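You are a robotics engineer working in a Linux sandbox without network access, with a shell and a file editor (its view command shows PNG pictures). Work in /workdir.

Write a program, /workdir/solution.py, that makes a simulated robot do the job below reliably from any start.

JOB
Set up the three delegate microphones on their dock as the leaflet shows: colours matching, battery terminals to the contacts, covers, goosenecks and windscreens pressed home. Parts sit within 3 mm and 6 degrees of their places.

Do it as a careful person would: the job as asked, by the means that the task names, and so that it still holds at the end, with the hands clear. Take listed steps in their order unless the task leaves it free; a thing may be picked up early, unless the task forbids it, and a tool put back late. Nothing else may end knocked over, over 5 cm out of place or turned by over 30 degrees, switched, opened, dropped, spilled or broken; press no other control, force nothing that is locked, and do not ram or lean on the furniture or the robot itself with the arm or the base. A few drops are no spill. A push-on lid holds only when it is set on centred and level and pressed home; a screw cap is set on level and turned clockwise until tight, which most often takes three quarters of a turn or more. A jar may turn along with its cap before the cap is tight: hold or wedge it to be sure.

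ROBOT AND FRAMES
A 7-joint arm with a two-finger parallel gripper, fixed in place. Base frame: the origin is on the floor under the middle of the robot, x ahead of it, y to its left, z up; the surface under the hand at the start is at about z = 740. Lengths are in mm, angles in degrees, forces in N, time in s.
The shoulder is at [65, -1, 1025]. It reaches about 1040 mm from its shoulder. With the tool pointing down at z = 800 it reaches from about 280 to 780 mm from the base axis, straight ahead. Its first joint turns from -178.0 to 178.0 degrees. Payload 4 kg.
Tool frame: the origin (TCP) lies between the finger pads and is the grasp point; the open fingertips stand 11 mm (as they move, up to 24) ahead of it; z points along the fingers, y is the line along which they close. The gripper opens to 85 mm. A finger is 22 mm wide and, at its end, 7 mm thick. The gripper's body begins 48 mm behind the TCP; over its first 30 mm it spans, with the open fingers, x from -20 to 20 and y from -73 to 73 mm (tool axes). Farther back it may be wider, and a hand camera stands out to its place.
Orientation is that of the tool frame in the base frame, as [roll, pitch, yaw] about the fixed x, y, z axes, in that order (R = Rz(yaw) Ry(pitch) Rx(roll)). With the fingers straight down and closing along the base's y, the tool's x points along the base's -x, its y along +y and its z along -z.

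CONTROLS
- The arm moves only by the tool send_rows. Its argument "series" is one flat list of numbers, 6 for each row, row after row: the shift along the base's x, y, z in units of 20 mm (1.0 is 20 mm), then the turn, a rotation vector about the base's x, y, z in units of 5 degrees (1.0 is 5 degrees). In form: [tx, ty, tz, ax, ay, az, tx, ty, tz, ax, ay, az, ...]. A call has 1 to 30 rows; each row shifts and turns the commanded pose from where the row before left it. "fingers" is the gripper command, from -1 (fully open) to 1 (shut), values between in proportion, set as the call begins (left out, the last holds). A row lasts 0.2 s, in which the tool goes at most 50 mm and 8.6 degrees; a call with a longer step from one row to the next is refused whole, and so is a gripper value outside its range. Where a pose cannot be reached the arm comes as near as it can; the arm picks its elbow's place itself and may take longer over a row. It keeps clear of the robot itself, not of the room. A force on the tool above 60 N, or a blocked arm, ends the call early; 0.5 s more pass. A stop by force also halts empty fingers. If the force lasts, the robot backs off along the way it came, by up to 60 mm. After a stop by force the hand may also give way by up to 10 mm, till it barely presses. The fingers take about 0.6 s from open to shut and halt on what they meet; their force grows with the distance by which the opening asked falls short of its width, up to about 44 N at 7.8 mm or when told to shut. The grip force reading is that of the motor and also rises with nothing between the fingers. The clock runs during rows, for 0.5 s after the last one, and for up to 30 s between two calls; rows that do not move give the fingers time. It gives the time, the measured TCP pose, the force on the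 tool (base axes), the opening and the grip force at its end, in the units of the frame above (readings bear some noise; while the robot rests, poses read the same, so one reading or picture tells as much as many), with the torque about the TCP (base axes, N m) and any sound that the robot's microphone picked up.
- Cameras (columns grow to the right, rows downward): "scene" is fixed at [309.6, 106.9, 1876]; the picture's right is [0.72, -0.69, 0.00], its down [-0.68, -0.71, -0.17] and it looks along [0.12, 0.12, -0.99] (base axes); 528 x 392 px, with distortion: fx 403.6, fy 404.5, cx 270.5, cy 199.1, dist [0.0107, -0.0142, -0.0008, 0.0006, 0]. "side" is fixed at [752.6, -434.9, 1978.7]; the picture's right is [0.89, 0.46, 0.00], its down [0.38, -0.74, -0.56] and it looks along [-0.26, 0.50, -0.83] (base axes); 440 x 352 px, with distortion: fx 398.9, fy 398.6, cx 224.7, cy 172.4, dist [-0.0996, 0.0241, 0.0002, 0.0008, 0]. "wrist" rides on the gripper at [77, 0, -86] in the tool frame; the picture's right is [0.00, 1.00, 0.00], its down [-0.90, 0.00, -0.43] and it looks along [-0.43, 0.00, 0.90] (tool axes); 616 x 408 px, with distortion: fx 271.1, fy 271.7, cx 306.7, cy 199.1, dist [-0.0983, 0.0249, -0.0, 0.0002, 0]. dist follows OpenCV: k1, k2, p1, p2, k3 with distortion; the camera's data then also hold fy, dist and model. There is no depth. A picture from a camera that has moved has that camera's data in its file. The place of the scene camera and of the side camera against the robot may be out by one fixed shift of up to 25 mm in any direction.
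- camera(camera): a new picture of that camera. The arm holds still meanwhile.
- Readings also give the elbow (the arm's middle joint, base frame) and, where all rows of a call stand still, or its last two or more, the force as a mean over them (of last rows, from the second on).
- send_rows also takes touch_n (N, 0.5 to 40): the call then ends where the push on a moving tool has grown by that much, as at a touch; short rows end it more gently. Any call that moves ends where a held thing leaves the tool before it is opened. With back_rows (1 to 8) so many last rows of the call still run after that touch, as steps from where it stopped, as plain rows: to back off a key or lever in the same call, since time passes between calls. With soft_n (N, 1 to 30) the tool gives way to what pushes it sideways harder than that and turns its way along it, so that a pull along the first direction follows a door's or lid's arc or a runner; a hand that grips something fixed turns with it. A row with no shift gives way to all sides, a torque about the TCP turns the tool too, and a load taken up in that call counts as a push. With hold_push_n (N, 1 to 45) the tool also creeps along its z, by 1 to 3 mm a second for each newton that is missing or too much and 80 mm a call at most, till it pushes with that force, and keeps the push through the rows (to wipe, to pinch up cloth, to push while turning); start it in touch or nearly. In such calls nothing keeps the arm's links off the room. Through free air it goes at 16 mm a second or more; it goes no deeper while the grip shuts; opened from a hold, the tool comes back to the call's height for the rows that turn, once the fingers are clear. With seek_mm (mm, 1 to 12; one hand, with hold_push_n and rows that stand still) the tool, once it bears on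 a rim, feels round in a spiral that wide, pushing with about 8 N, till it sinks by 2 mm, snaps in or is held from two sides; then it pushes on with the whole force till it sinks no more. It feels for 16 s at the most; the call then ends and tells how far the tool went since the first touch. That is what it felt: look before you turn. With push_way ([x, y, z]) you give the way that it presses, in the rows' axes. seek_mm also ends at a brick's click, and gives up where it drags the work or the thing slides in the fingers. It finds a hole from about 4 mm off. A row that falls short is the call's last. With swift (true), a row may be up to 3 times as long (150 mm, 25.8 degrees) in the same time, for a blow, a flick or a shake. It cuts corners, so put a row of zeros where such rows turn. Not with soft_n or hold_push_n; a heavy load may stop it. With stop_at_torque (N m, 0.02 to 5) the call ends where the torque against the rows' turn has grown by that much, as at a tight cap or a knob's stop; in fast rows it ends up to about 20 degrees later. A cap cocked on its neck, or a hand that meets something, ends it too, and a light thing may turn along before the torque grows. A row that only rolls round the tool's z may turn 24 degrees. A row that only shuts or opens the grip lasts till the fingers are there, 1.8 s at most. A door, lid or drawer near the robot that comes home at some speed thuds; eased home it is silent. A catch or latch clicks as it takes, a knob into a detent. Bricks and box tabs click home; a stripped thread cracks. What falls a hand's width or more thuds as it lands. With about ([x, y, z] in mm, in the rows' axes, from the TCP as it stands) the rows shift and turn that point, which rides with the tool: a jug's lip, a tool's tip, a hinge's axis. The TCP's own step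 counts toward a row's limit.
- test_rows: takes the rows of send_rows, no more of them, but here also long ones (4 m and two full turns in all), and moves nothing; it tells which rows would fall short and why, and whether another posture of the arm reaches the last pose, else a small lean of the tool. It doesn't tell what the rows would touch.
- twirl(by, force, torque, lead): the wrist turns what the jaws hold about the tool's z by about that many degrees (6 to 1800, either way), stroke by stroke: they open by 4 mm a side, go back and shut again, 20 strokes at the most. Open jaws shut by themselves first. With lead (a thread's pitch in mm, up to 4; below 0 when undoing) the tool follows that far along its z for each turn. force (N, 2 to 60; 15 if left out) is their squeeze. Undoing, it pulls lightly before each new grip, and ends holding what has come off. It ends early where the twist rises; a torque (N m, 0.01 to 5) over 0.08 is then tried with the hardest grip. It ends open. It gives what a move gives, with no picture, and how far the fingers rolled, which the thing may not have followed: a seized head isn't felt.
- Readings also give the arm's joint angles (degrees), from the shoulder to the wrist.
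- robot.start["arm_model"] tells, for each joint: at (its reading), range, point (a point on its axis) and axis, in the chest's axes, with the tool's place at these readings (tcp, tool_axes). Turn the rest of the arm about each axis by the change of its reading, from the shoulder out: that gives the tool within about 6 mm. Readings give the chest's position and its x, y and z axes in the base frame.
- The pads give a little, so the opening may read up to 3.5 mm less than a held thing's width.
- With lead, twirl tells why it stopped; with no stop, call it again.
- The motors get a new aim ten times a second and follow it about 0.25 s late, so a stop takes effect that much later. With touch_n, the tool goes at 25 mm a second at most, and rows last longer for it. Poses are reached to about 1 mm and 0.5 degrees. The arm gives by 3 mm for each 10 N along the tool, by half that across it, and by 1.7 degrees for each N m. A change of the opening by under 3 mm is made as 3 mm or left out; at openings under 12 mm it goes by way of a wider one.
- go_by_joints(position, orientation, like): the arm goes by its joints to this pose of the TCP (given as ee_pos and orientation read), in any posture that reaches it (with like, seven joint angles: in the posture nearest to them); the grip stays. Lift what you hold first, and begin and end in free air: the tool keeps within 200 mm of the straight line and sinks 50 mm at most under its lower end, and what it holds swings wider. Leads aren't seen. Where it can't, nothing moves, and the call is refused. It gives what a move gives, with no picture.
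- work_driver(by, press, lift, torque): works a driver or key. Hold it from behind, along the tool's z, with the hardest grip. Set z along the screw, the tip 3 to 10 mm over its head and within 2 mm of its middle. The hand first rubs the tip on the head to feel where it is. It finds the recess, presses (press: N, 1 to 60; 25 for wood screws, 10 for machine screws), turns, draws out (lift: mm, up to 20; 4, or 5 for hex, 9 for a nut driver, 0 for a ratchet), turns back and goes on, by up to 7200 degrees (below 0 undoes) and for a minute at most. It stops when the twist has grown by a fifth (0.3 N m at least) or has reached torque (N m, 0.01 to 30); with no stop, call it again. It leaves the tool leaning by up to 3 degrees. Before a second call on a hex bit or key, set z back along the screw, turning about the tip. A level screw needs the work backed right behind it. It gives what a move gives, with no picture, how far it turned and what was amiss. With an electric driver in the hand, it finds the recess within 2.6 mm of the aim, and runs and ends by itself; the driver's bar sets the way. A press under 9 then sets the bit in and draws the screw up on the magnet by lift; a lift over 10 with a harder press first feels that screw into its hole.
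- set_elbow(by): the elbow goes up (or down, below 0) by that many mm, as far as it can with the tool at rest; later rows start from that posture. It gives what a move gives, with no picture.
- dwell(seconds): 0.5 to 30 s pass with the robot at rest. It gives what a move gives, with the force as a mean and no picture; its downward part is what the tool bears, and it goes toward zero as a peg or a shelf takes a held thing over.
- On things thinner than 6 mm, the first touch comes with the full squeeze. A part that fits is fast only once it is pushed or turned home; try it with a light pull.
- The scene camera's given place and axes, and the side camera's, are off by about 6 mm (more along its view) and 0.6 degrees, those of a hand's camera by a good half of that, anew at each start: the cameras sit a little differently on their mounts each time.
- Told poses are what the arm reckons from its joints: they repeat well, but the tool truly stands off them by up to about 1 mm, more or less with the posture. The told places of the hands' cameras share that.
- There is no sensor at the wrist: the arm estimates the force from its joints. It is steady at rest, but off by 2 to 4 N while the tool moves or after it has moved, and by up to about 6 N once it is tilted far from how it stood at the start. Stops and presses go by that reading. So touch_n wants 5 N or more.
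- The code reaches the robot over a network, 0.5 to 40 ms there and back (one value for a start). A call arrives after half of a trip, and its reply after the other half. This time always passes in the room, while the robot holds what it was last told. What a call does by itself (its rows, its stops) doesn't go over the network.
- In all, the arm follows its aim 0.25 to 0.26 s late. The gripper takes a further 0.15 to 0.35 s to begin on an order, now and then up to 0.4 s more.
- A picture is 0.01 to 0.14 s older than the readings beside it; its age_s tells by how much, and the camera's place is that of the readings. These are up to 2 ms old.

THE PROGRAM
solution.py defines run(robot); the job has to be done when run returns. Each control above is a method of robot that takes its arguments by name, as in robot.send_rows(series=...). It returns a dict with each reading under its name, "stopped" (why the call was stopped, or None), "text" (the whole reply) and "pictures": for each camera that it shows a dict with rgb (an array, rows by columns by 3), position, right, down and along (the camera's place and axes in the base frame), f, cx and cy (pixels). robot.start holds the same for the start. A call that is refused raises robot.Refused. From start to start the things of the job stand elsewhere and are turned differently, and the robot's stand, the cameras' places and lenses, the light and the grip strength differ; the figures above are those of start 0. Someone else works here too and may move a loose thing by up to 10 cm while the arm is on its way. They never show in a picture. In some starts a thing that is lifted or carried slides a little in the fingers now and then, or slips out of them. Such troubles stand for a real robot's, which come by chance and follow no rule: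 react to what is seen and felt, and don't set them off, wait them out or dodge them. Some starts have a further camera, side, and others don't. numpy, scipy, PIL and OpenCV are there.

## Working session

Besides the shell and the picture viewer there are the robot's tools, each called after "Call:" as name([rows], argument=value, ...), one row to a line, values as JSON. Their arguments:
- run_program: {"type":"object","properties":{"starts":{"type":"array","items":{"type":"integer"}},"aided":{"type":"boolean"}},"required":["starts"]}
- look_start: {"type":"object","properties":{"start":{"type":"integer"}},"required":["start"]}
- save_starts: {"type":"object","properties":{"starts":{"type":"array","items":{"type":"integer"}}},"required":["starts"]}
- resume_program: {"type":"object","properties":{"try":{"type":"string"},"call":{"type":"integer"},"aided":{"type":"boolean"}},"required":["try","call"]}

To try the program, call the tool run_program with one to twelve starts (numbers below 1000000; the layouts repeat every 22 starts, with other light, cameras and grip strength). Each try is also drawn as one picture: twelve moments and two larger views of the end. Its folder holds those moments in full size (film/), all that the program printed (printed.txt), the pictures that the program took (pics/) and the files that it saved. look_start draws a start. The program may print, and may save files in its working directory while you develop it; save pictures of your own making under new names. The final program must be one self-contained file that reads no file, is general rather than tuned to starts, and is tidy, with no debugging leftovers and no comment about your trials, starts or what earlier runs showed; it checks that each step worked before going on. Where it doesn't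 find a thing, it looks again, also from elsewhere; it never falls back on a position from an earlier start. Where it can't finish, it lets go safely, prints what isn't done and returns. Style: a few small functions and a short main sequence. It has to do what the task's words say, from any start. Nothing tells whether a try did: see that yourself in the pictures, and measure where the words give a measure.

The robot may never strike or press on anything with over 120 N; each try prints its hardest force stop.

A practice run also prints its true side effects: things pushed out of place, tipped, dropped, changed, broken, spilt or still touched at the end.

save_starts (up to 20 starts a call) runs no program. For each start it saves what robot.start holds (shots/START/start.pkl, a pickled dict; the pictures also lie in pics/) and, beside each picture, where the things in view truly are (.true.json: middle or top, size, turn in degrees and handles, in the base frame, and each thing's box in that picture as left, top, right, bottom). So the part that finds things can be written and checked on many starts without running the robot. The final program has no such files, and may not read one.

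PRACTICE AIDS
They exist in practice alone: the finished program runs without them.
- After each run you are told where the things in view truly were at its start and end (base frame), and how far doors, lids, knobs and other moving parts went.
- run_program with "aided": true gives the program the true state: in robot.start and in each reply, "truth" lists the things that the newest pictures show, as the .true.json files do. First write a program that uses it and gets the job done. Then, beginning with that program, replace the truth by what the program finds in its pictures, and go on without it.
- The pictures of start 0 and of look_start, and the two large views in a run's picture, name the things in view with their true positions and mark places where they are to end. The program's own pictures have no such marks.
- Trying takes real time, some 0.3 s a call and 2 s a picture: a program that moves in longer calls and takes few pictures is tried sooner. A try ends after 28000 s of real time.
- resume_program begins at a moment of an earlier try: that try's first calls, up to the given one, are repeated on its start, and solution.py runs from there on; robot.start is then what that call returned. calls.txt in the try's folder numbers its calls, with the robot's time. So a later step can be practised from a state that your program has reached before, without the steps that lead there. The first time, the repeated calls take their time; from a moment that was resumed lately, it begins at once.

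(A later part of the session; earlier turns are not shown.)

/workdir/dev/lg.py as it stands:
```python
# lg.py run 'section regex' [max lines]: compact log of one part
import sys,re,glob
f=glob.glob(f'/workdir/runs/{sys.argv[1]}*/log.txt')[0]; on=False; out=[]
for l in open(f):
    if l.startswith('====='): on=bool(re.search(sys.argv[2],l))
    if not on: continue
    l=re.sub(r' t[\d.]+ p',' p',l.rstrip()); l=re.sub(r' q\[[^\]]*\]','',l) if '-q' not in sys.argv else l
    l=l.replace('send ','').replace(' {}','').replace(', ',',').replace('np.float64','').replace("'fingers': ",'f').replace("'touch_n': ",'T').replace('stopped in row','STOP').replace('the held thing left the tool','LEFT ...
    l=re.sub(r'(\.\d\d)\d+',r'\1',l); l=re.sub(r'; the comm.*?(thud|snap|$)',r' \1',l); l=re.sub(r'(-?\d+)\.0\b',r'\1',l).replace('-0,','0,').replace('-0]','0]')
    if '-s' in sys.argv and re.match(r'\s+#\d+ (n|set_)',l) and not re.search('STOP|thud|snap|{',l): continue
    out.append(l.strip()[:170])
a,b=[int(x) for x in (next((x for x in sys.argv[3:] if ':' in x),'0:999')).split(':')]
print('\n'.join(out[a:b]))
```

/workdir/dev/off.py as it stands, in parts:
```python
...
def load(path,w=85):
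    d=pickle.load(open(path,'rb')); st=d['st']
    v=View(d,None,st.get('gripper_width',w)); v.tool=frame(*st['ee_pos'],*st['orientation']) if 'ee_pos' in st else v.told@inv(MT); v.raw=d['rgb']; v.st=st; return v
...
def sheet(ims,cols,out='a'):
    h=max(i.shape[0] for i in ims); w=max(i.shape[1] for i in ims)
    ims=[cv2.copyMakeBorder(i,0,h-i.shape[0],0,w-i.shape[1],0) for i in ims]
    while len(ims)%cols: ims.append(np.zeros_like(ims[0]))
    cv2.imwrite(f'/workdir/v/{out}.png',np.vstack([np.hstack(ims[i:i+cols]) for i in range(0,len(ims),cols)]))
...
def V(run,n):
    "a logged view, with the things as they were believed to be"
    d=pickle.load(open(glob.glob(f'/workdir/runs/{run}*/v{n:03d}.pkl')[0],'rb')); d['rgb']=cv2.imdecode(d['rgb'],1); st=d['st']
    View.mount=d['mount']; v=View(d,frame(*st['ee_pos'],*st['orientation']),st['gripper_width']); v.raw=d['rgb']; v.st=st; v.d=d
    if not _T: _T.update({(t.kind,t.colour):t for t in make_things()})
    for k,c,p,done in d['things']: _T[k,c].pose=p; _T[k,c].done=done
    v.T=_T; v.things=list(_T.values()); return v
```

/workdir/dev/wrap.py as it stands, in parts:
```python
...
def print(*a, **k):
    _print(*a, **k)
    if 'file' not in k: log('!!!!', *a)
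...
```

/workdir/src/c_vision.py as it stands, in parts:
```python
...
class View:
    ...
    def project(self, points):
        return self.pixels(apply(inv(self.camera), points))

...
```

```bash
cd /workdir; python dev/lg.py 015_start43 'battery .blue' -s | cut -c1-200 | grep -v '^#.*n1 d' | head -70; cat dev/sv.py; cat dev/off.py
```

```text
===== battery (blue) call 171 cpu 119
PLAN battery (blue) cost 1.9 unit (blue) axis 0 (0,-1,8.8) open 46.4 tool [455,83.8,771.4,-180,0,-33.6] -> [486,416.7,799.2,179.9,0.4,44.1]
#174 LOOK v36
RECOG battery (blue) True 0.87 moved [0.4,-1,-0.1,0,0,-0.9]
#176 n13 d[-0.8,0.1,-64.6] {T10} p[454.9,82.2,770.9][180,0.1,-34.4] F[0.8,0.2,-0.8] w46.3/0
DROP battery (blue) carry
#180 n3 d[-8.7,86.9,0] {f0.09} p[488.7,399.3,846.1][179.8,0.8,40.6] F[1.2,-0.8,-1.8] w38.4/0
!!!! battery (blue): forced drop
RELOCATE battery (blue) [487.8,398.4,815.3,0.7,0.2,130.6]
#187 LOOK v37
#189 LOOK v38
#191 LOOK v39
CAND battery (blue) ['0.84/0.75 [497,348,778,-178,78,-48]','0.84/0.75 [486,361,774,-2,-78,132]','0.84/0.75 [497,348,778,-176,78,-47]'] cpu 130
RELOCATED True [496.7,348,778,-177.5,78.1,-48.4]
PLAN battery (blue) cost 33.9 STAGE axis 1 (0,0,8.8) open 68 tool [491.2,354.6,792.4,179.5,0,129.1] -> [346.6,473.1,769.1,180,-11.9,60]
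#194 LOOK v40
RECOG battery (blue) True 0.66 moved [0.6,0.2,0,0,0,0.3]
#196 n14 d[-0.2,-0.6,-65.6] {T10} p[492,355.1,792.5][179.4,0.3,129.3] F[1.2,-0.3,-0.3] w68.4/0
PUTDOWN battery (blue) [343.9,468.4,753.2,-60,90,0]
#200 n17 d[0,0,-24] {T8} p[347.1,474,770.1][179.8,-11.8,60.2] F[-1,-0.7,2.5] w48/40.2
FELT battery (blue) False off seat [-140.8,53.5,-13.8]
PLAN battery (blue) cost 9.8 STAGE axis 1 (0,0,8.8) open 68 tool [351.7,481.9,771.9,180,20,60] -> [331.3,477,755.6,-180,-70,0]
#205 LOOK v41
RECOG battery (blue) True 0.86 moved [3.5,5.2,-0.2,0,0,0.2]
#207 n13 d[-3.3,-6.1,-64.2] {T10} p[355.2,487.3,772.5][-179.8,20,60.2] F[0,0.5,-0.5] w67.7/0
PUTDOWN battery (blue) [350,477,740,0,0,0]
DROP battery (blue) carry
#211 n3 d[7.9,-20.2,0] {f-0.41} p[353.7,381.8,852.7][135.8,-4.9,25.2] F[3.5,0.6,-0.9] w59.5/0  thud
!!!! battery (blue): forced drop
RELOCATE battery (blue) [354.7,364,835.1,-65,39.9,-33.5]
#218 LOOK v42
#220 LOOK v43
#222 LOOK v44
CAND battery (blue) ['1.13/0.90 [381,380,740,0,0,20]','1.13/0.90 [381,380,740,0,0,20]','1.04/0.90 [381,380,757,179,-1,-160]'] cpu 147
RECOG cover (blue) True 0.90 moved [0.1,0,-0.4,0,0,-0.1]
RELOCATED True [380.7,380.2,739.6,0,0,20]
PLAN battery (blue) cost 2.7 STAGE axis 1 (0,0,8.8) open 68 tool [380.7,380.2,764.7,180,0,20] -> [348.3,476,765.1,180,0,60]
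#225 LOOK v45
RECOG battery (blue) True 0.85 moved [0.3,-0.5,-0.1,0,0,0.2]
#227 n13 d[-0.1,-0.7,-64.6] {T10} p[381.3,378.8,764.1][179.9,0.1,20.2] F[0.3,0.7,-1.7] w68.4/0.2
PUTDOWN battery (blue) [348.3,476,740,0,0,60]
#231 n17 d[0,0,-24] {T8} p[348.3,476.2,764.7][179.9,-0.2,59.6] F[-1.3,-0.2,3] w48/41.1
FELT battery (blue) False off seat [-136.8,60.5,-27.7]
PLAN battery (blue) cost 0.7 unit (blue) axis 0 (0,-1,8.8) open 46.4 tool [349.1,475.5,771.3,180,0,-30] -> [486,416.7,799.2,179.9,0.4,44.1]
#236 LOOK v46
RECOG battery (blue) True 0.92 moved [-0.1,-0.2,-0.1,0,0,-0.4]
#238 n14 d[-0.2,-0.1,-65.3] {T10} p[349.5,475.1,770.1][-180,0,-30.3] F[0.2,-1.7,-2.4] w46.8/0.1
#242 LOOK v47
GRIP battery (blue) True score 1.15 sup 1.15 moved [1,0.4,-0.6,0.1,-0.1,0]
HOST moved [0.1,0.3,-0.5,0.1,-0.1,-0.1]
#244 LOOK v48
GRIP battery (blue) True score 1.15 sup 1.15 moved [0,-0.2,0.2,-0.2,0.1,0.1]
HOST moved [-0.2,-0.3,0.2,0,0,0]
BROUGHT miss [-0.13,-0.11,-0.22,0.37,-0.21,-0.21]
#247 n19 d[0,0,-27.7] {T8} p[485.2,416.9,809.7][179.9,0.5,44.2] F[-1,0.2,0.4] w26.4/40.8 STOP 13: the force on the tool changed by as much as was asked
FELT battery (blue) True off seat [-0.1,0,11.5]
#252 n25 d[0,0,-36] {T8} p[485.3,415.8,808.7][-179.8,-0.1,44.7] F[-0.6,-1.7,4.7] w0/30.8
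HEIGHT battery (blue) -0.4
HOME battery (blue) True
# sv.py run crop scale cols n[:kind[:colour]] ... : logged views, optionally with overlay
exec(open('dev/off.py').read())
run,crop,sc,cols=sys.argv[1],int(sys.argv[2]),float(sys.argv[3]),int(sys.argv[4]); ims=[]
for a in sys.argv[5:]:
    a=a.split(':'); v=V(run,int(a[0])); items=[]
    for spec in a[1:]:
        k,c=(spec.split('.')+[None])[:2]; items+=[(t,t.pose) for t in v.things if t.kind.startswith(k) and (not c or t.colour[0]==c) and t.pose is not None]
    im=draw(v,items,[t for t,_ in items],sc)
    if crop:
        c=v.project(items[0][0].centre) if items else np.array([307,230]); c=np.clip(c*sc,crop/2,np.array(im.shape[1::-1])-crop/2).astype(int); im=im[c[1]-crop//2:c[1]+crop//2,c[0]-crop//2:c[0]+crop//2].copy()
    cv2.putText(im,a[0],(4,14),0,.5,(255,255,255),3); cv2.putText(im,a[0],(4,14),0,.5,(0,0,0),1); ims.append(im)
sheet(ims,cols)
# offline helpers: load the program's parts and saved pictures
import glob,pickle,sys,time
exec(''.join(open(f).read() for f in sorted(glob.glob('/workdir/src/*.py'))))
MT=np.eye(4); MT[:3,:3]=np.array([[0,1,0],[-.9023,0,-.4311],[-.4311,0,.9023]]).T; MT[:3,3]=[76.9,0,-86.7]
def load(path,w=85):
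    d=pickle.load(open(path,'rb')); st=d['st']
    v=View(d,None,st.get('gripper_width',w)); v.tool=frame(*st['ee_pos'],*st['orientation']) if 'ee_pos' in st else v.told@inv(MT); v.raw=d['rgb']; v.st=st; return v
def L(run,name,w=85): return load(glob.glob(f'/workdir/runs/{run}/x_{name}.pkl')[0],w)
def draw(v,items,others=(),sc=3,crop=None,hand=False,text=''):
    im=cv2.resize(v.raw[...,::-1],None,fx=sc,fy=sc,interpolation=cv2.INTER_CUBIC)
    allp=[]
    for th,pose in items:
        line=outline(th.shape,v,inv(v.camera)@pose,[o for o in others if o is not th])
        for p,pa in zip(line.pixels,line.paints):
            q=np.round((p+.5)*sc-.5).astype(int); cv2.circle(im,(int(q[0]),int(q[1])),1 if sc>2 else 0,(0,255,255) if pa<8 else (255,255,0),-1)
        allp.append(line.pixels)
    if hand:
        g=np.mgrid[0:v.size[1]:1,0:v.size[0]:1][::-1].reshape(2,-1).T
        flat=cv2.undistortPoints(((g-v.middle)/v.focal).reshape(-1,1,2),np.eye(3),v.lens)[:,0]
        P=apply(v.camera,np.c_[flat,np.ones(len(flat))]*400)
        m=v.hidden(P,[]).reshape(v.size[1],v.size[0]).astype('u1')
        cs,_=cv2.findContours(cv2.resize(m,None,fx=sc,fy=sc,interpolation=0),cv2.RETR_LIST,cv2.CHAIN_APPROX_NONE); cv2.drawContours(im,cs,-1,(0,0,255),1)
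    if crop:
        p=np.concatenate(allp); c=((p.min(0)+p.max(0))/2 if len(p) else v.middle)*sc; c=np.clip(c,crop/2,np.array(im.shape[1::-1])-crop/2).astype(int)
        im=im[c[1]-crop//2:c[1]+crop//2,c[0]-crop//2:c[0]+crop//2].copy()
    cv2.putText(im,text,(4,14),0,.5,(255,255,255),3); cv2.putText(im,text,(4,14),0,.5,(0,0,0),1)
    return im
def sheet(ims,cols,out='a'):
    h=max(i.shape[0] for i in ims); w=max(i.shape[1] for i in ims)
    ims=[cv2.copyMakeBorder(i,0,h-i.shape[0],0,w-i.shape[1],0) for i in ims]
    while len(ims)%cols: ims.append(np.zeros_like(ims[0]))
    cv2.imwrite(f'/workdir/v/{out}.png',np.vstack([np.hstack(ims[i:i+cols]) for i in range(0,len(ims),cols)]))
def six(T): return np.round(np.r_[T[:3,3],Rotation.from_matrix(T[:3,:3]).as_euler('xyz',degrees=True)],2)
np.set_printoptions(suppress=True,linewidth=200,precision=2)
def ortho(v,T,w,h,s,text=''):
    "rectified picture of the plane z=0 of frame T, w x h mm, s px/mm, with 5 mm ticks"
    g=np.mgrid[0:int(h*s),0:int(w*s)].astype(float); P=np.stack([(g[1]+.5)/s-w/2,h/2-(g[0]+.5)/s,0*g[0]],-1)
    uv=v.project(apply(T,P)).astype('f4'); im=cv2.remap(np.ascontiguousarray(v.raw[...,::-1]),uv,None,cv2.INTER_CUBIC)
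    for k in range(-40,41):
        c=(0,0,255) if k==0 else (0,255,255); l=12 if k%2==0 else 6; x=int((w/2+5*k)*s); y=int((h/2+5*k)*s)
        cv2.line(im,(x,0),(x,l),c); cv2.line(im,(0,y),(l,y),c); cv2.line(im,(x,im.shape[0]),(x,im.shape[0]-l),c); cv2.line(im,(im.shape[1],y),(im.shape[1]-l,y),c)
    cv2.putText(im,text,(14,26),0,.5,(255,255,255),1); return im
_T={}
def V(run,n):
    "a logged view, with the things as they were believed to be"
    d=pickle.load(open(glob.glob(f'/workdir/runs/{run}*/v{n:03d}.pkl')[0],'rb')); d['rgb']=cv2.imdecode(d['rgb'],1); st=d['st']
    View.mount=d['mount']; v=View(d,frame(*st['ee_pos'],*st['orientation']),st['gripper_width']); v.raw=d['rgb']; v.st=st; v.d=d
    if not _T: _T.update({(t.kind,t.colour):t for t in make_things()})
    for k,c,p,done in d['things']: _T[k,c].pose=p; _T[k,c].done=done
    v.T=_T; v.things=list(_T.values()); return v
```

```bash
cd /workdir; cat > dev/b1.py <<'E'
exec(open('dev/off.py').read())
ims=[]
for run,n,c in [('015_start43',36,'blue'),('015_start43',37,'blue'),('015_start43',38,'blue'),('015_start43',41,'blue'),('015_start43',45,'blue'),('015_start43',46,'blue'),('015_start43',47,'blue'),('015_start43',48,'blue')]:
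    v=V(run,n); t=v.T['battery',c]; p=v.project(t.centre)
    if n in(37,38): p=v.project(np.array([495,350,780.]))
    sc=4; im=cv2.resize(v.raw[...,::-1],None,fx=sc,fy=sc,interpolation=cv2.INTER_CUBIC); q=np.clip(p*sc,200,np.array(im.shape[1::-1])-200).astype(int)
    im=im[q[1]-200:q[1]+200,q[0]-200:q[0]+200].copy(); cv2.putText(im,str(n),(4,14),0,.5,(0,0,0),1); ims.append(im)
sheet(ims,4)
E
OMP_NUM_THREADS=1 python dev/b1.py
```

```text
(no output)
```

View /workdir/v/a.png

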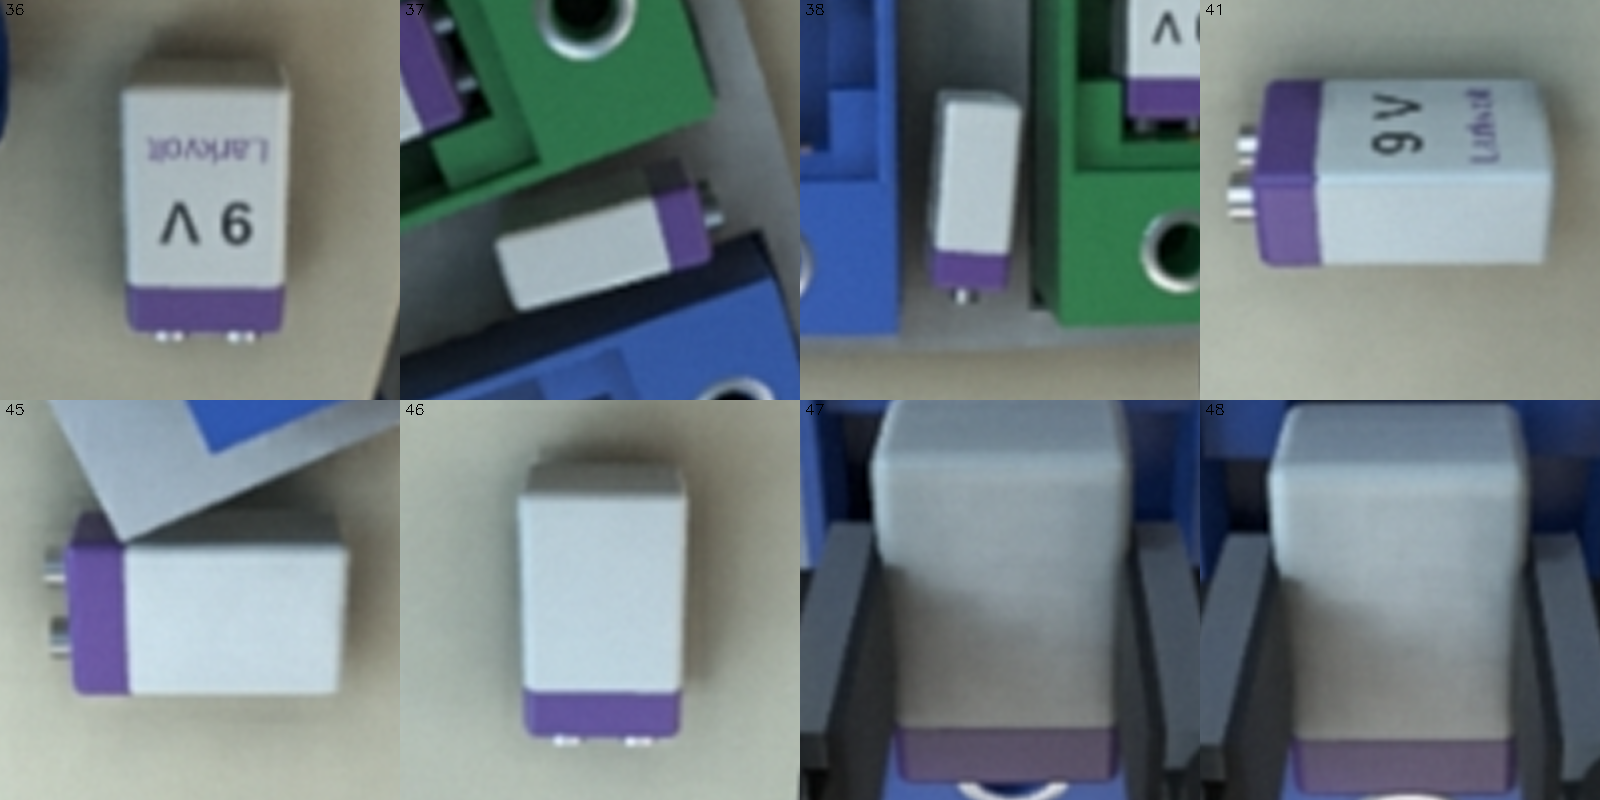

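```bash
cd /workdir; for r in 40 41 42 43 44 45 46 47; do echo "== $r"; awk '/^=====/{if(s)print s; s=""; p=$2" "$3} /^DROP/{s=(s?s:p":")" D("$4")"} /^!!!!/{if($0!~/forced drop/){m=$0; sub(/^[^:]*: /,"",m); s=(s?s:p":")" ["substr(m,1,22)"]"}} /^PLAN.*STAGE/{s=(s?s:p":")" S"} END{print s}' runs/015_start$r/log.txt | grep -v '^gooseneck.*close on' | cut -c1-230; done
```

```text
== 40
unit (red): D(carry) D(seat) [it does not go in] [it does not go in] [it does not go in] [it does not go in] [it does not go in] [it does not go in] [it does not go in] [it does not go in] [it does not go in] [it does not go in] [
unit (green): [it does not go in] [it does not go in] D(carry) S S [it is not where it was] [it does not go in] [it does not go in] [it does not go in] [it does not go in] D(seat) [it does not go in] [it does not go in] [it does n
unit (blue): D(carry) S [it does not go in] [it does not go in] [it does not go in] [it does not go in] [it does not go in] [it does not go in] [it does not go in] [it does not go in] [it does not go in] [it does not go in] [it do
== 41
unit (red): [it slipped in the fing] [it slipped in the fing] [the fingers met someth] D(carry) S [it is not where it was]
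battery (red): D(seat)
cover (red): D(rise) [it slipped in the fing]
cover (green): D(carry)
gooseneck (red): [the fingers did not cl] [the fingers did not cl]
gooseneck (green): [the fingers did not cl] [the fingers did not cl] [the fingers did not cl] [the fingers did not cl] [the fingers did not cl] D(rise) [it does not go in] S [it slipped in the fing]
gooseneck (blue): [the fingers did not cl] [the fingers did not cl]
windscreen (red): S [it is not where it was] [it was pushed out of t]
windscreen (green): D(carry) S [it is not home] S D(rise)
plate (red): D(carry) [the fingers did not cl]
plate (green): D(carry) [a place is out of reac]
plate (blue): [it is not where it was] [the hand met something] [!!!! GAVE UP plate (bl] [plate (blue)]
== 42
battery (blue): D(rise)
cover (red): D(rise)
cover (blue): D(carry)
gooseneck (red): [the fingers did not cl] [the fingers did not cl]
gooseneck (green): D(carry) [there is no way to tak] [there is no way to tak] [there is no way to tak] [there is no way to tak] [there is no way to tak] [there is no way to tak] [there is no way to tak] [there is no way to tak] [t
gooseneck (blue): [the fingers did not cl] [the fingers did not cl] D(carry)
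windscreen (blue): D(rise)
plate (red): [it is not where it was] D(carry)
plate (blue): D(carry) [!!!! GAVE UP plate (bl] [gooseneck (green), win]
== 43
unit (blue): D(rise)
battery (green): D(rise)
battery (blue): D(carry) S S D(carry) S
cover (red): D(seat) S [the fingers did not cl] S [the fingers did not cl] S [the fingers did not cl] [there is no way to tak] [there is no way to tak] [there is no way to tak] S [the fingers did not cl] [there is no way to tak] [
cover (green): D(carry)
cover (blue): D(seat) S [the fingers did not cl] S [the fingers did not cl] S [the fingers did not cl] S [the fingers did not cl] S [the fingers did not cl] S [the fingers did not cl] S [the fingers did not cl] S [the fingers did 
gooseneck (red): [the fingers did not cl] [the fingers did not cl]
gooseneck (green): [the fingers did not cl] D(seat)
gooseneck (blue): [the fingers did not cl] [the fingers did not cl] D(carry) [there is no way to tak] [there is no way to tak] [there is no way to tak] [there is no way to tak] [there is no way to tak] [there is no way to tak] [th
plate (blue): [cover (red), cover (bl]
== 44
unit (green): D(carry)
battery (red): D(rise)
battery (green): D(carry)
battery (blue): D(carry) [there is no way to tak] [there is no way to tak]
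cover (red): D(carry)
gooseneck (red): [the fingers did not cl]
gooseneck (green): [the fingers did not cl] [the fingers did not cl] D(carry)
gooseneck (blue): [the fingers did not cl] [the fingers did not cl] [the fingers did not cl] [the fingers did not cl]
windscreen (green): D(carry)
windscreen (blue): S [it is not where it was] S D(rise)
plate (red): D(seat)
plate (green): D(rise)
plate (blue): [!!!! All three microph]
== 45
unit (red): D(carry) [the fingers met someth]
unit (green): D(carry)
unit (blue): [it is not where it was]
cover (green): D(seat) S [the fingers did not cl] S [the fingers did not cl]
cover (blue): D(carry) S [it is not where it was] S S [it is not where it was]
gooseneck (red): [the fingers did not cl]
gooseneck (blue): [the fingers did not cl] [the fingers did not cl] [the fingers did not cl] [the fingers did not cl] [the fingers did not cl] [the fingers did not cl] [the fingers did not cl] [the fingers did not cl]
plate (red): D(carry)
plate (blue): [!!!! All three microph]
== 46
unit (green): D(carry)
battery (red): D(seat)
battery (blue): D(carry) S S
cover (green): D(rise)
cover (blue): D(carry) S S [it is not where it was] [there is no way to tak] [there is no way to tak] [there is no way to tak] S S [it is not where it was]
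gooseneck (red): [the fingers did not cl] [the fingers did not cl] D(carry) [it does not go in] [the fingers did not cl]
gooseneck (green): [the fingers did not cl] [the fingers did not cl] D(carry)
gooseneck (blue): [the fingers did not cl] [the fingers did not cl]
windscreen (red): D(carry) [there is no way to tak] [there is no way to tak] [there is no way to tak] [there is no way to tak] [there is no way to tak] [there is no way to tak] [there is no way to tak] [there is no way to tak] [th
plate (green): D(seat)
plate (blue): D(seat) [windscreen (red)]
== 47
unit (green): D(carry)
battery (red): D(rise)
battery (green): D(carry)
battery (blue): D(seat) [there is no way to tak]
cover (blue): D(rise)
gooseneck (red): [the fingers did not cl] [the fingers did not cl] [the fingers did not cl] [the fingers did not cl] [the fingers did not cl] [the fingers did not cl] [the fingers did not cl] [the fingers did not cl]
gooseneck (green): [the fingers did not cl] D(carry) S
gooseneck (blue): [the fingers did not cl] [the fingers did not cl]
windscreen (red): D(rise)
plate (green): D(rise)
plate (blue): D(carry) [!!!! All three microph]
```

```bash
cd /workdir; for a in "42 gooseneck.*green" "43 gooseneck.*blue" "46 windscreen.*red" "44 battery.*blue" "47 battery.*blue" "46 cover.*blue" "43 cover.*red" "43 cover.*blue" "45 cover.*green"; do set -- $a; echo "--- $a"; python dev/lg.py 015_start$1 "$2" -s | awk '/^DROP/{d=1} d' | grep -E 'LOOK|RELOCATED|!!!!|PLAN|f1\}' | head -9 | cut -c1-150; done
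```

```text
--- 42 gooseneck.*green
#373 n1 d[0,0,0] {f1} p[710,340.8,902.4][179.9,-19.6,28.9] F[1,2.3,-4.2] w0/28
!!!! gooseneck (green): forced drop
#378 LOOK v66
#380 LOOK v67
#382 LOOK v68
RELOCATED True [748.6,342.2,748.8,179.6,90,-40.2]
!!!! gooseneck (green): there is no way to take it
#387 LOOK v69
#389 LOOK v70
--- 43 gooseneck.*blue
#827 n1 d[0,0,0] {f1} p[653.7,334.6,975.9][179.9,-6.7,27.6] F[0.1,-1.2,-1.1] w0/32.9
!!!! gooseneck (blue): forced drop
#832 LOOK v183
#834 LOOK v184
#836 LOOK v185
RELOCATED True [739.1,356.7,749.5,161.6,88.2,-67.4]
!!!! gooseneck (blue): there is no way to take it
#841 LOOK v186
#843 LOOK v187
--- 46 windscreen.*red
!!!! windscreen (red): forced drop
#707 LOOK v134
#712 LOOK v135
#714 LOOK v136
#716 LOOK v137
RELOCATED True [479,-251.8,783.8,-171.1,85.7,-119.3]
!!!! windscreen (red): there is no way to take it
#721 LOOK v138
#723 LOOK v139
--- 44 battery.*blue
#197 n1 d[0,0,0] {f1} p[567.3,186.6,840.7][179.8,-0.4,44.7] F[-0.6,1.3,-0.7] w0/30
!!!! battery (blue): forced drop
#202 LOOK v41
#204 LOOK v42
#206 LOOK v43
RELOCATED True [569.5,188.6,785.5,-179.4,-2.3,135.4]
!!!! battery (blue): there is no way to take it
#211 LOOK v44
#213 LOOK v45
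--- 47 battery.*blue
#192 n1 d[0,0,0] {f1} p[479.1,-180.2,828.8][-179.5,10.7,-169.8] F[0.2,-0.7,1] w0/28.7
!!!! battery (blue): forced drop
#197 LOOK v42
#199 LOOK v43
#201 LOOK v44
RELOCATED True [483.9,-180,786.1,-179.7,-0.8,100.3]
!!!! battery (blue): there is no way to take it
#206 LOOK v45
#208 LOOK v46
--- 46 cover.*blue
#290 n1 d[0,0,0] {f1} p[511.3,-20.2,845][179.8,0.2,-1.2] F[-0.6,-1.6,2] w0/29.4
!!!! cover (blue): forced drop
#295 LOOK v54
#297 LOOK v55
#299 LOOK v56
RELOCATED True [503.8,4.3,779.3,179.4,-37.9,90.1]
PLAN cover (blue) cost 34.2 STAGE axis 1 (0,0,1.8) open 81 tool [503.7,7.6,790,179.5,10,89.7] -> [516.8,289.3,764.3,-180,-77.1,-60]
#304 LOOK v57
#307 n1 d[0,0,0] {f1} p[504,6.2,789.7][-180,9.9,89.8] F[0.1,-0.1,1.4] w60.7/35.4
--- 43 cover.*red
#265 n1 d[0,0,0] {f1} p[618.3,280.2,825.3][-179.9,0,44.4] F[0,-0.9,-1.8] w0/32.8
!!!! cover (red): forced drop
#270 LOOK v51
#272 LOOK v52
#275 LOOK v53
RELOCATED True [616.7,282.9,786.5,-1.5,-11.8,133.7]
PLAN cover (red) cost 11.8 STAGE axis 0 (0,0,1.8) open 70 tool [617.2,278.5,803.2,-168,-9.8,41.7] -> [246.6,455.9,776.7,180,46.5,120]
#278 LOOK v54
#281 n1 d[0,0,0] {f1} p[617.5,276.4,802.8][-168.7,-9.8,41.7] F[1,-0.7,-0.6] w58.8/40.9
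--- 43 cover.*blue
#471 n1 d[0,0,0] {f1} p[484.8,416.7,825][-179.9,0.1,43.8] F[0.2,0.4,-0.5] w0/32.9
!!!! cover (blue): forced drop
#476 LOOK v103
#478 LOOK v104
#481 LOOK v105
RELOCATED True [486.2,415.2,786.8,0,-9,-45.8]
PLAN cover (blue) cost 7.6 STAGE axis 1 (0,0,1.8) open 81 tool [483.9,417.6,805.7,180,10,134.2] -> [300.2,375.3,759.2,180,1,60]
#485 LOOK v106
#488 n1 d[0,0,0] {f1} p[480.5,415.3,813.1][-179.8,10.3,134] F[-8.7,-7.7,12.1] w47.5/38.9
--- 45 cover.*green
#258 n1 d[0,0,0] {f1} p[522.9,279.3,826][179.8,0,40.4] F[1.1,-0.8,2.6] w0/28.4
!!!! cover (green): forced drop
#263 LOOK v52
#265 LOOK v53
#268 LOOK v54
RELOCATED True [521.4,278.6,786.8,-4.4,7.1,-48.6]
PLAN cover (green) cost 11.1 STAGE axis 0 (0,0,1.8) open 70 tool [522.8,277.2,802.7,-172.9,0,41.4] -> [419.3,503.3,775,-180,50.6,150]
#271 LOOK v55
#274 n1 d[0,0,0] {f1} p[522,276.8,802.6][-173.1,-0.2,40.5] F[2.4,-2.8,1.3] w58.5/35.9
```

```bash
cd /workdir; cat > dev/b2.py <<'E'
exec(open('dev/off.py').read())
ims=[]
for a in sys.argv[1:]:
    run,n,x,y,z=a.split(':'); v=V(run,int(n)); p=v.project(np.array([x,y,z],float))
    sc=2; im=cv2.resize(v.raw[...,::-1],None,fx=sc,fy=sc,interpolation=cv2.INTER_CUBIC); q=np.clip(p*sc,190,np.array(im.shape[1::-1])-190).astype(int)
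    im=im[q[1]-190:q[1]+190,q[0]-190:q[0]+190].copy(); cv2.putText(im,run[-2:]+':'+n,(4,14),0,.5,(255,255,255),3); cv2.putText(im,run[-2:]+':'+n,(4,14),0,.5,(0,0,0),1); ims.append(im)
sheet(ims,4)
E
OMP_NUM_THREADS=1 python dev/b2.py 015_start42:67:690:390:750 015_start43:184:710:430:750 015_start46:136:485:-245:783 015_start44:42:569:188:780 015_start47:43:484:-180:780 015_start43:52:617:283:786 015_start43:54:617:283:786 015_start43:106:486:415:786 015_start45:55:521:278:786 015_start46:57:504:4:780 015_start46:55:504:4:780 015_start43:104:486:415:786
```

```text
(no output)
```

View /workdir/v/a.png

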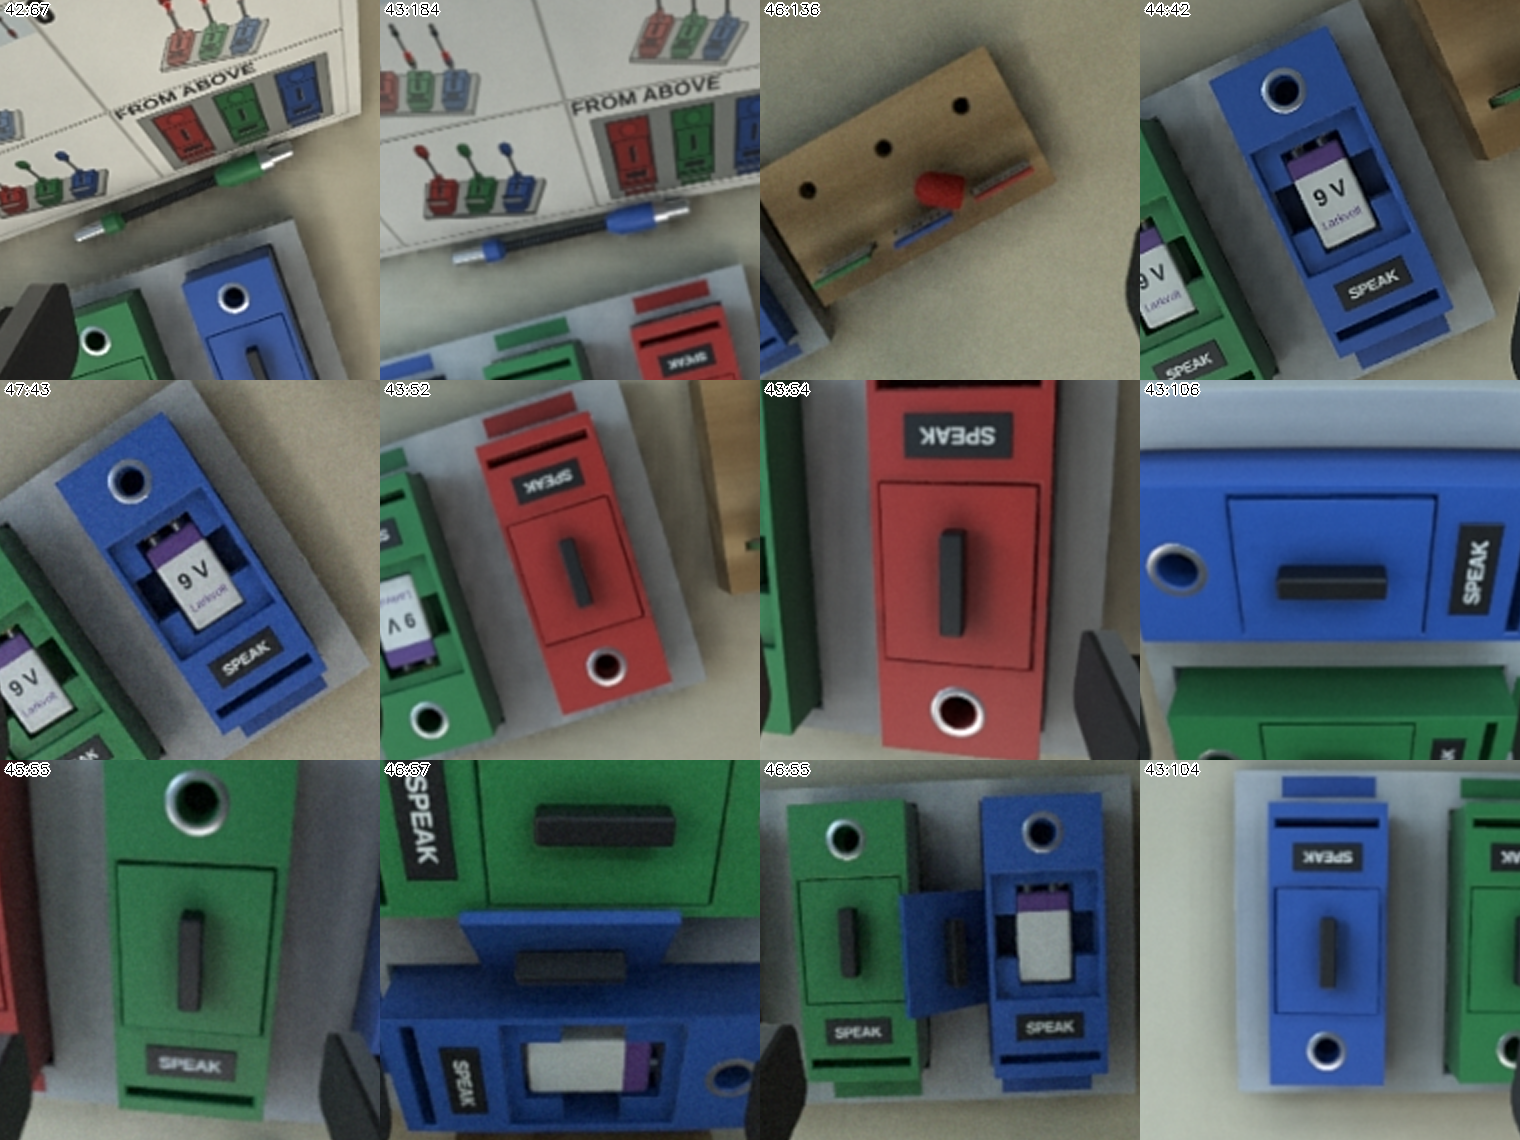

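```bash
cd /workdir; python dev/lg.py 015_start41 'plate .green' -s | cut -c1-170 | head -50; python dev/lg.py 015_start41 'plate .blue' -s | grep -v LOOK | cut -c1-170 | head -20;  python dev/lg.py 015_start42 'plate .blue' -s | cut -c1-170 | grep -v LOOK | head -14; python dev/lg.py 015_start42 'plate .blue' -s | grep LOOK | head -5
```

```text
===== plate (green) call 1073 cpu 809
PLAN plate (green) cost 1 unit (green) axis 1 (0,0,32) open 23 tool [570.8,122.1,800.4,-180,0,-40.2] -> [420.4,294.8,820.7,-180,-0.5,-49.8]
#1074 n1 d[0,0,0] {f0.45} p[360.6,367.3,884.3][-179.9,0.4,165.1] F[-0.1,1.1,0.4] w22.8/0.1
#1077 set_ n0 d[0,0,0] {'by': 200} p[570.6,122.1,864][-179.8,-0.1,-40] F[0.6,-0.8,0.8] w22.8/0.2
#1078 LOOK v208
RECOG plate (green) True 0.66 moved [0.6,0.2,0,0,0,-0.9]
#1080 n13 d[0,-0.1,-64.9] {T10} p[571.4,122.2,800.3][179.8,0.3,-41.3] F[-1.1,-0.4,0.5] w22.8/0.2
#1081 n1 d[0,0,0] {f1} p[571.5,122.5,800.4][179.5,0,-41.4] F[0.3,0.2,1.8] w2.8/33.1
DROP plate (green) carry
#1084 n3 d[-38.4,30.3,0.7] {f0.65} p[420.5,294.8,854.5][-179.9,-0.1,-49.4] F[0.1,0.4,1.3] w14.7/0.1
#1086 n1 d[0,0,0] {f1} p[420.6,294.5,854.3][-179.9,0,-49.4] F[0,0.3,1.5] w3.2/33.1
!!!! plate (green): forced drop
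PUTDOWN plate (green) [571.4,122.3,756.3,0,0,-41.1]
!!!! plate (green): a place is out of reach
PUTDOWN plate (green) [571.4,122.3,756.3,0,0,-41.1]
#1093 n17 d[0,0,-24] {T8} p[572.4,121.6,807.2][179.8,0.1,-41.1] F[1.7,-1.6,2.5] w2.8/32.6 STOP 16: the force on the tool changed by as much as was asked
FELT plate (green) True off seat [151.6,-173,-13.4]
#1094 n1 d[0,0,0] {f0.67} p[571.7,122.3,807.5][-180,0.3,-41] F[0.3,-0.6,1.5] w14/0
#1096 n1 d[0,0,0] {f-1} p[571.4,122.3,872.5][-180,0.2,-41] F[0.2,0,0.6] w85.1/0.1
RELOCATE plate (green) [571.4,122.3,756.3,0,0,-41.1]
#1098 LOOK v209
#1100 LOOK v210
#1102 LOOK v211
CAND plate (green) ['0.74/0.63 [557,132,768,1,20,138]','0.73/0.63 [557,132,768,1,20,138]','0.73/0.62 [557,132,768,-1,-20,-42]'] cpu 828
RECOG plate (blue) False 0.46 moved [0,0,0,0,0,0]
CAND plate (blue) ['0.54/0.58 [616,71,756,-4,5,-41]','0.44/0.63 [304,89,846,-179,-36,32]','0.36/0.66 [566,-121,772,-41,-23,-26]'] cpu 848
RELOCATED True [557,132,767.5,0.7,20.3,137.9]
PLAN plate (green) cost 0.9 unit (green) axis 1 (0,0,32) open 23 tool [549.1,139.9,809.6,179.3,0,-42.4] -> [423.2,291.5,820,-179.9,19.8,-49.7]
#1103 n1 d[0,0,0] {f0.45} p[547.8,158,933.8][180,-0.3,123.3] F[0.6,-1.1,0.3] w22.8/0.2
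#1105 LOOK v212
RECOG plate (green) True 0.72 moved [2.8,-2,0,0,0,-1]
#1107 n14 d[0.2,-0.1,-65.6] {T10} p[551.6,137.9,808.6][179.1,-0.3,-43.8] F[1.3,0.9,1.7] w22.8/0.1
#1108 n1 d[0,0,0] {f1} p[551.9,138.2,808.6][179.2,-0.3,-43.8] F[0.9,0.8,1.2] w2.8/33
#1111 LOOK v213
GRIP plate (green) True score 0.84 sup 0.84 moved [0,0.1,0.1,0,0,0]
HOST moved [1,0,0.3,0,0,-0.4]
#1113 LOOK v214
GRIP plate (green) True score 0.51 sup 0.51 moved [-0.1,0,0.3,0.1,0,0]
HOST moved [0,-0.1,0.5,0,0,0]
BROUGHT miss [0.44,-0.08,-0.15,-0.18,0.19,0.3]
#1119 n14 d[0,0,-19.7] {T8} p[423.1,292,822.1][-179.7,19.8,-50.2] F[1.4,0.9,1.7] w2.8/32.8 STOP 14: the force on the tool changed by as much as was asked
FELT plate (green) True off seat [-0.6,0.3,2.6]
#1120 n1 d[0,0,0] {f0.67} p[423.1,292.1,822][-179.7,19.8,-50.2] F[1.5,1,1.5] w14/0.1
#1122 n1 d[0,0,0] {f1} p[429,285.4,886.1][-179.7,19.7,-50.2] F[3.3,0.2,0] w0/30.6
#1124 n25 d[0,0,-36] {T8} p[421.5,294.6,847.4][179.9,-0.2,-89.9] F[0.1,1.1,0.2] w0/28 STOP 24: the force on the tool changed by as much as was asked
HEIGHT plate (green) 1.9
HOME plate (green) True
===== plate (blue) call 1125 cpu 849
PLAN plate (blue) cost 0.5 unit (blue) axis 0 (0,0,32) open 68 tool [621,70.3,802.6,-174.8,0,48.9] -> [481.6,220.5,823.9,179.7,-4.5,40.4]
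#1126 n1 d[0,0,0] {f-0.60} p[421.2,294.2,891.9][179.9,-0.2,-89.9] F[1.7,0.5,-0.2] w68.3/0.1
RECOG plate (blue) False 0.29 moved [0,0,0,0,0,0]
!!!! plate (blue): it is not where it was
#1130 n1 d[0,0,0] {f-0.86} p[622.6,69.9,867.9][-174.8,0.1,49] F[-0.6,-0.1,-0.5] w79.1/0.1
#1132 n1 d[0,0,0] {f-1} p[624.2,68.6,932.4][-174.9,0.1,49] F[0.7,-0.2,0.3] w85.1/0.1
RELOCATE plate (blue) [616.1,71.2,755.6,-4.5,5.2,-41.1]
CAND plate (blue) ['0.52/0.81 [509,295,777,-44,0,-140]','0.43/0.49 [555,334,819,-154,-65,-88]','0.43/0.49 [555,334,819,154,65,92]'] cpu 881
CAND plate (blue) ['0.49/0.51 [395,50,778,135,-34,-16]','0.46/0.48 [395,53,781,-135,34,164]','0.46/0.41 [550,285,803,-120,-7,-48]'] cpu 930
CAND plate (blue) ['0.36/0.49 [269,165,787,-174,74,52]','0.35/0.38 [505,216,792,6,27,55]','0.34/0.51 [550,221,830,-100,26,54]'] cpu 975
CAND plate (blue) ['0.45/0.64 [618,71,756,-4,1,-42]','0.28/0.42 [480,219,774,-3,0,-50]','0.22/0.27 [174,161,766,11,-85,-143]'] cpu 1002
#1160 set_ n0 d[0,0,0] {'by': 200} p[467,212.1,965.2][-179.8,-19.7,27.3] F[3.2,-0.1,-0.2] w85.1/0
#1163 set_ n0 d[0,0,0] {'by': 200} p[486.6,178.3,960][179.8,0,-82.6] F[0,-1.3,0.2] w85.1/0.1
CAND plate (blue) ['0.49/0.59 [619,71,758,-1,0,-45]','0.39/0.55 [382,60,779,73,-55,65]','0.36/0.55 [435,-5,766,105,56,-117]'] cpu 1024
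CAND plate (blue) ['0.39/0.38 [224,171,786,-168,0,-45]','0.33/0.45 [460,189,838,118,-26,170]','0.31/0.46 [460,186,836,-123,28,-25]'] cpu 1065
#1171 n30 d[-160.8,200.8,188.2] p[94.4,361.4,1037.9][172.5,1.7,88.6] F[-0.4,0.5,-0.3] w85.1/0 STOP 19: the arm was blocked (arm near the robot's body)
!!!! plate (blue): the hand met something on its way
#1172 n1 d[0,0,0] {f-1} p[94.6,361.3,1037.9][172.6,1.7,88.6] F[-0.6,0.4,-0.3] w85.1/0.1
#1173 n5 d[-3.2,0.8,64.8] p[92.8,361.4,1049.3][172.6,1.7,88.6] F[2.3,-0.8,1] w85.1/0 STOP 3: the arm was blocked (arm near the robot's body)
===== plate (blue) call 805 cpu 559
PLAN plate (blue) cost 0.8 unit (blue) axis 0 (0,0,32) open 68 tool [707.8,88.7,805.7,180,-10,43.2] -> [569.2,248.3,825.2,179.8,-10.1,46.4]
#806 n1 d[0,0,0] {f-0.60} p[502.3,316.5,884.5][180,-0.4,-44.9] F[0.1,1.7,-0.8] w68/0
RECOG plate (blue) True 0.75 moved [0,-1.5,0,0,0,1.8]
#810 n13 d[2.3,2,-63.8] {T10} p[707.9,87.6,806.3][179.5,-9.9,45.1] F[-0.9,2,-0.9] w68/0
#811 n1 d[0,0,0] {f1} p[707.8,87.6,806.5][179.5,-9.9,45.1] F[-0.8,1.7,-0.9] w48/39.8
DROP plate (blue) carry
#814 n3 d[-37,52.8,0.8] {f-0.41} p[671.1,139.8,857.6][179.8,-9.4,45.6] F[0.1,1.5,-3.5] w59.6/0
#816 n1 d[0,0,0] {f1} p[671.3,139.4,857.3][179.8,-9.4,45.6] F[0.1,1.4,-3.5] w0/31.4
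!!!! plate (blue): forced drop
#817 n1 d[0,0,0] {f0.74} p[671.3,139.4,857.3][179.8,-9.4,45.6] F[0.1,1.4,-3.6] w10.8/0.1
#819 n1 d[0,0,0] {f-1} p[668.2,137.3,921.7][179.8,-9.4,45.6] F[0.7,2.6,-1.1] w85.2/0
RELOCATE plate (blue) [672.8,141.3,808.2,-0.4,-0.2,-44.4]
CAND plate (blue) ['0.58/0.58 [666,316,828,-152,25,-31]','0.57/0.46 [676,367,821,153,-59,-94]','0.48/0.50 [694,344,817,-109,61,83]'] cpu 609
#808 LOOK v161
#821 LOOK v162
#823 LOOK v163
#825 LOOK v164
#827 LOOK v165
```

```bash
cd /workdir; grep -n "plate" runs/015_start41/log.txt | tail -0; ls runs/015_start41 | grep -v pkl; python - <<'E'
import pickle
for r,n in (('41',214),('41',216),('42',163)):
    d=pickle.load(open(f'/workdir/runs/015_start{r}/v{n}.pkl','rb'))
    for t in d['truth']:
        if 'plate' in str(t.get('name')) : print(r,n,t)
E
OMP_NUM_THREADS=1 python dev/b2.py 015_start41:208:590:100:780 015_start41:210:590:100:780 015_start41:212:560:130:780 015_start41:213:423:292:800 015_start41:214:423:292:800 015_start41:215:620:70:780 015_start41:217:620:70:780 015_start41:219:440:280:790 015_start42:162:700:100:780 015_start42:163:700:100:780 015_start42:164:700:100:780 015_start42:161:700:100:780
```

```text
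calls.txt
film
film.png
log.txt
pics
printed.txt
solution.py
41 214 {'name': 'name plate', 'centre': [362.0, 368.0, 798.0], 'size': [48.0, 3.0, 44.0], 'yaw': -50.0, 'tilt': 5, 'foot_top_z': [776.0, 820.0]}
41 214 {'name': 'name plate', 'centre': [420.0, 296.0, 817.0], 'size': [48.0, 3.0, 44.0], 'yaw': -40.0, 'tilt': 89, 'foot_top_z': [792.0, 841.0]}
41 214 {'name': 'name plate', 'centre': [601.0, 90.0, 778.0], 'size': [48.0, 3.0, 44.0], 'yaw': -44.0, 'tilt': 0, 'foot_top_z': [756.0, 800.0]}
41 216 {'name': 'name plate', 'centre': [362.0, 368.0, 798.0], 'size': [48.0, 3.0, 44.0], 'yaw': -50.0, 'tilt': 5, 'foot_top_z': [776.0, 820.0]}
41 216 {'name': 'name plate', 'centre': [420.0, 297.0, 800.0], 'size': [48.0, 3.0, 44.0], 'yaw': -81.0, 'tilt': 90, 'foot_top_z': [776.0, 824.0]}
41 216 {'name': 'name plate', 'centre': [601.0, 90.0, 778.0], 'size': [48.0, 3.0, 44.0], 'yaw': -44.0, 'tilt': 0, 'foot_top_z': [756.0, 800.0]}
42 163 {'name': 'name plate', 'centre': [436.0, 379.0, 798.0], 'size': [48.0, 3.0, 44.0], 'yaw': -43.0, 'tilt': 7, 'foot_top_z': [776.0, 820.0]}
42 163 {'name': 'name plate', 'centre': [504.0, 317.0, 798.0], 'size': [48.0, 3.0, 44.0], 'yaw': -44.0, 'tilt': 0, 'foot_top_z': [776.0, 820.0]}
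42 163 {'name': 'name plate', 'centre': [706.0, 92.0, 787.0], 'size': [48.0, 3.0, 44.0], 'yaw': -57.0, 'tilt': 67, 'foot_top_z': [756.0, 817.0]}
```

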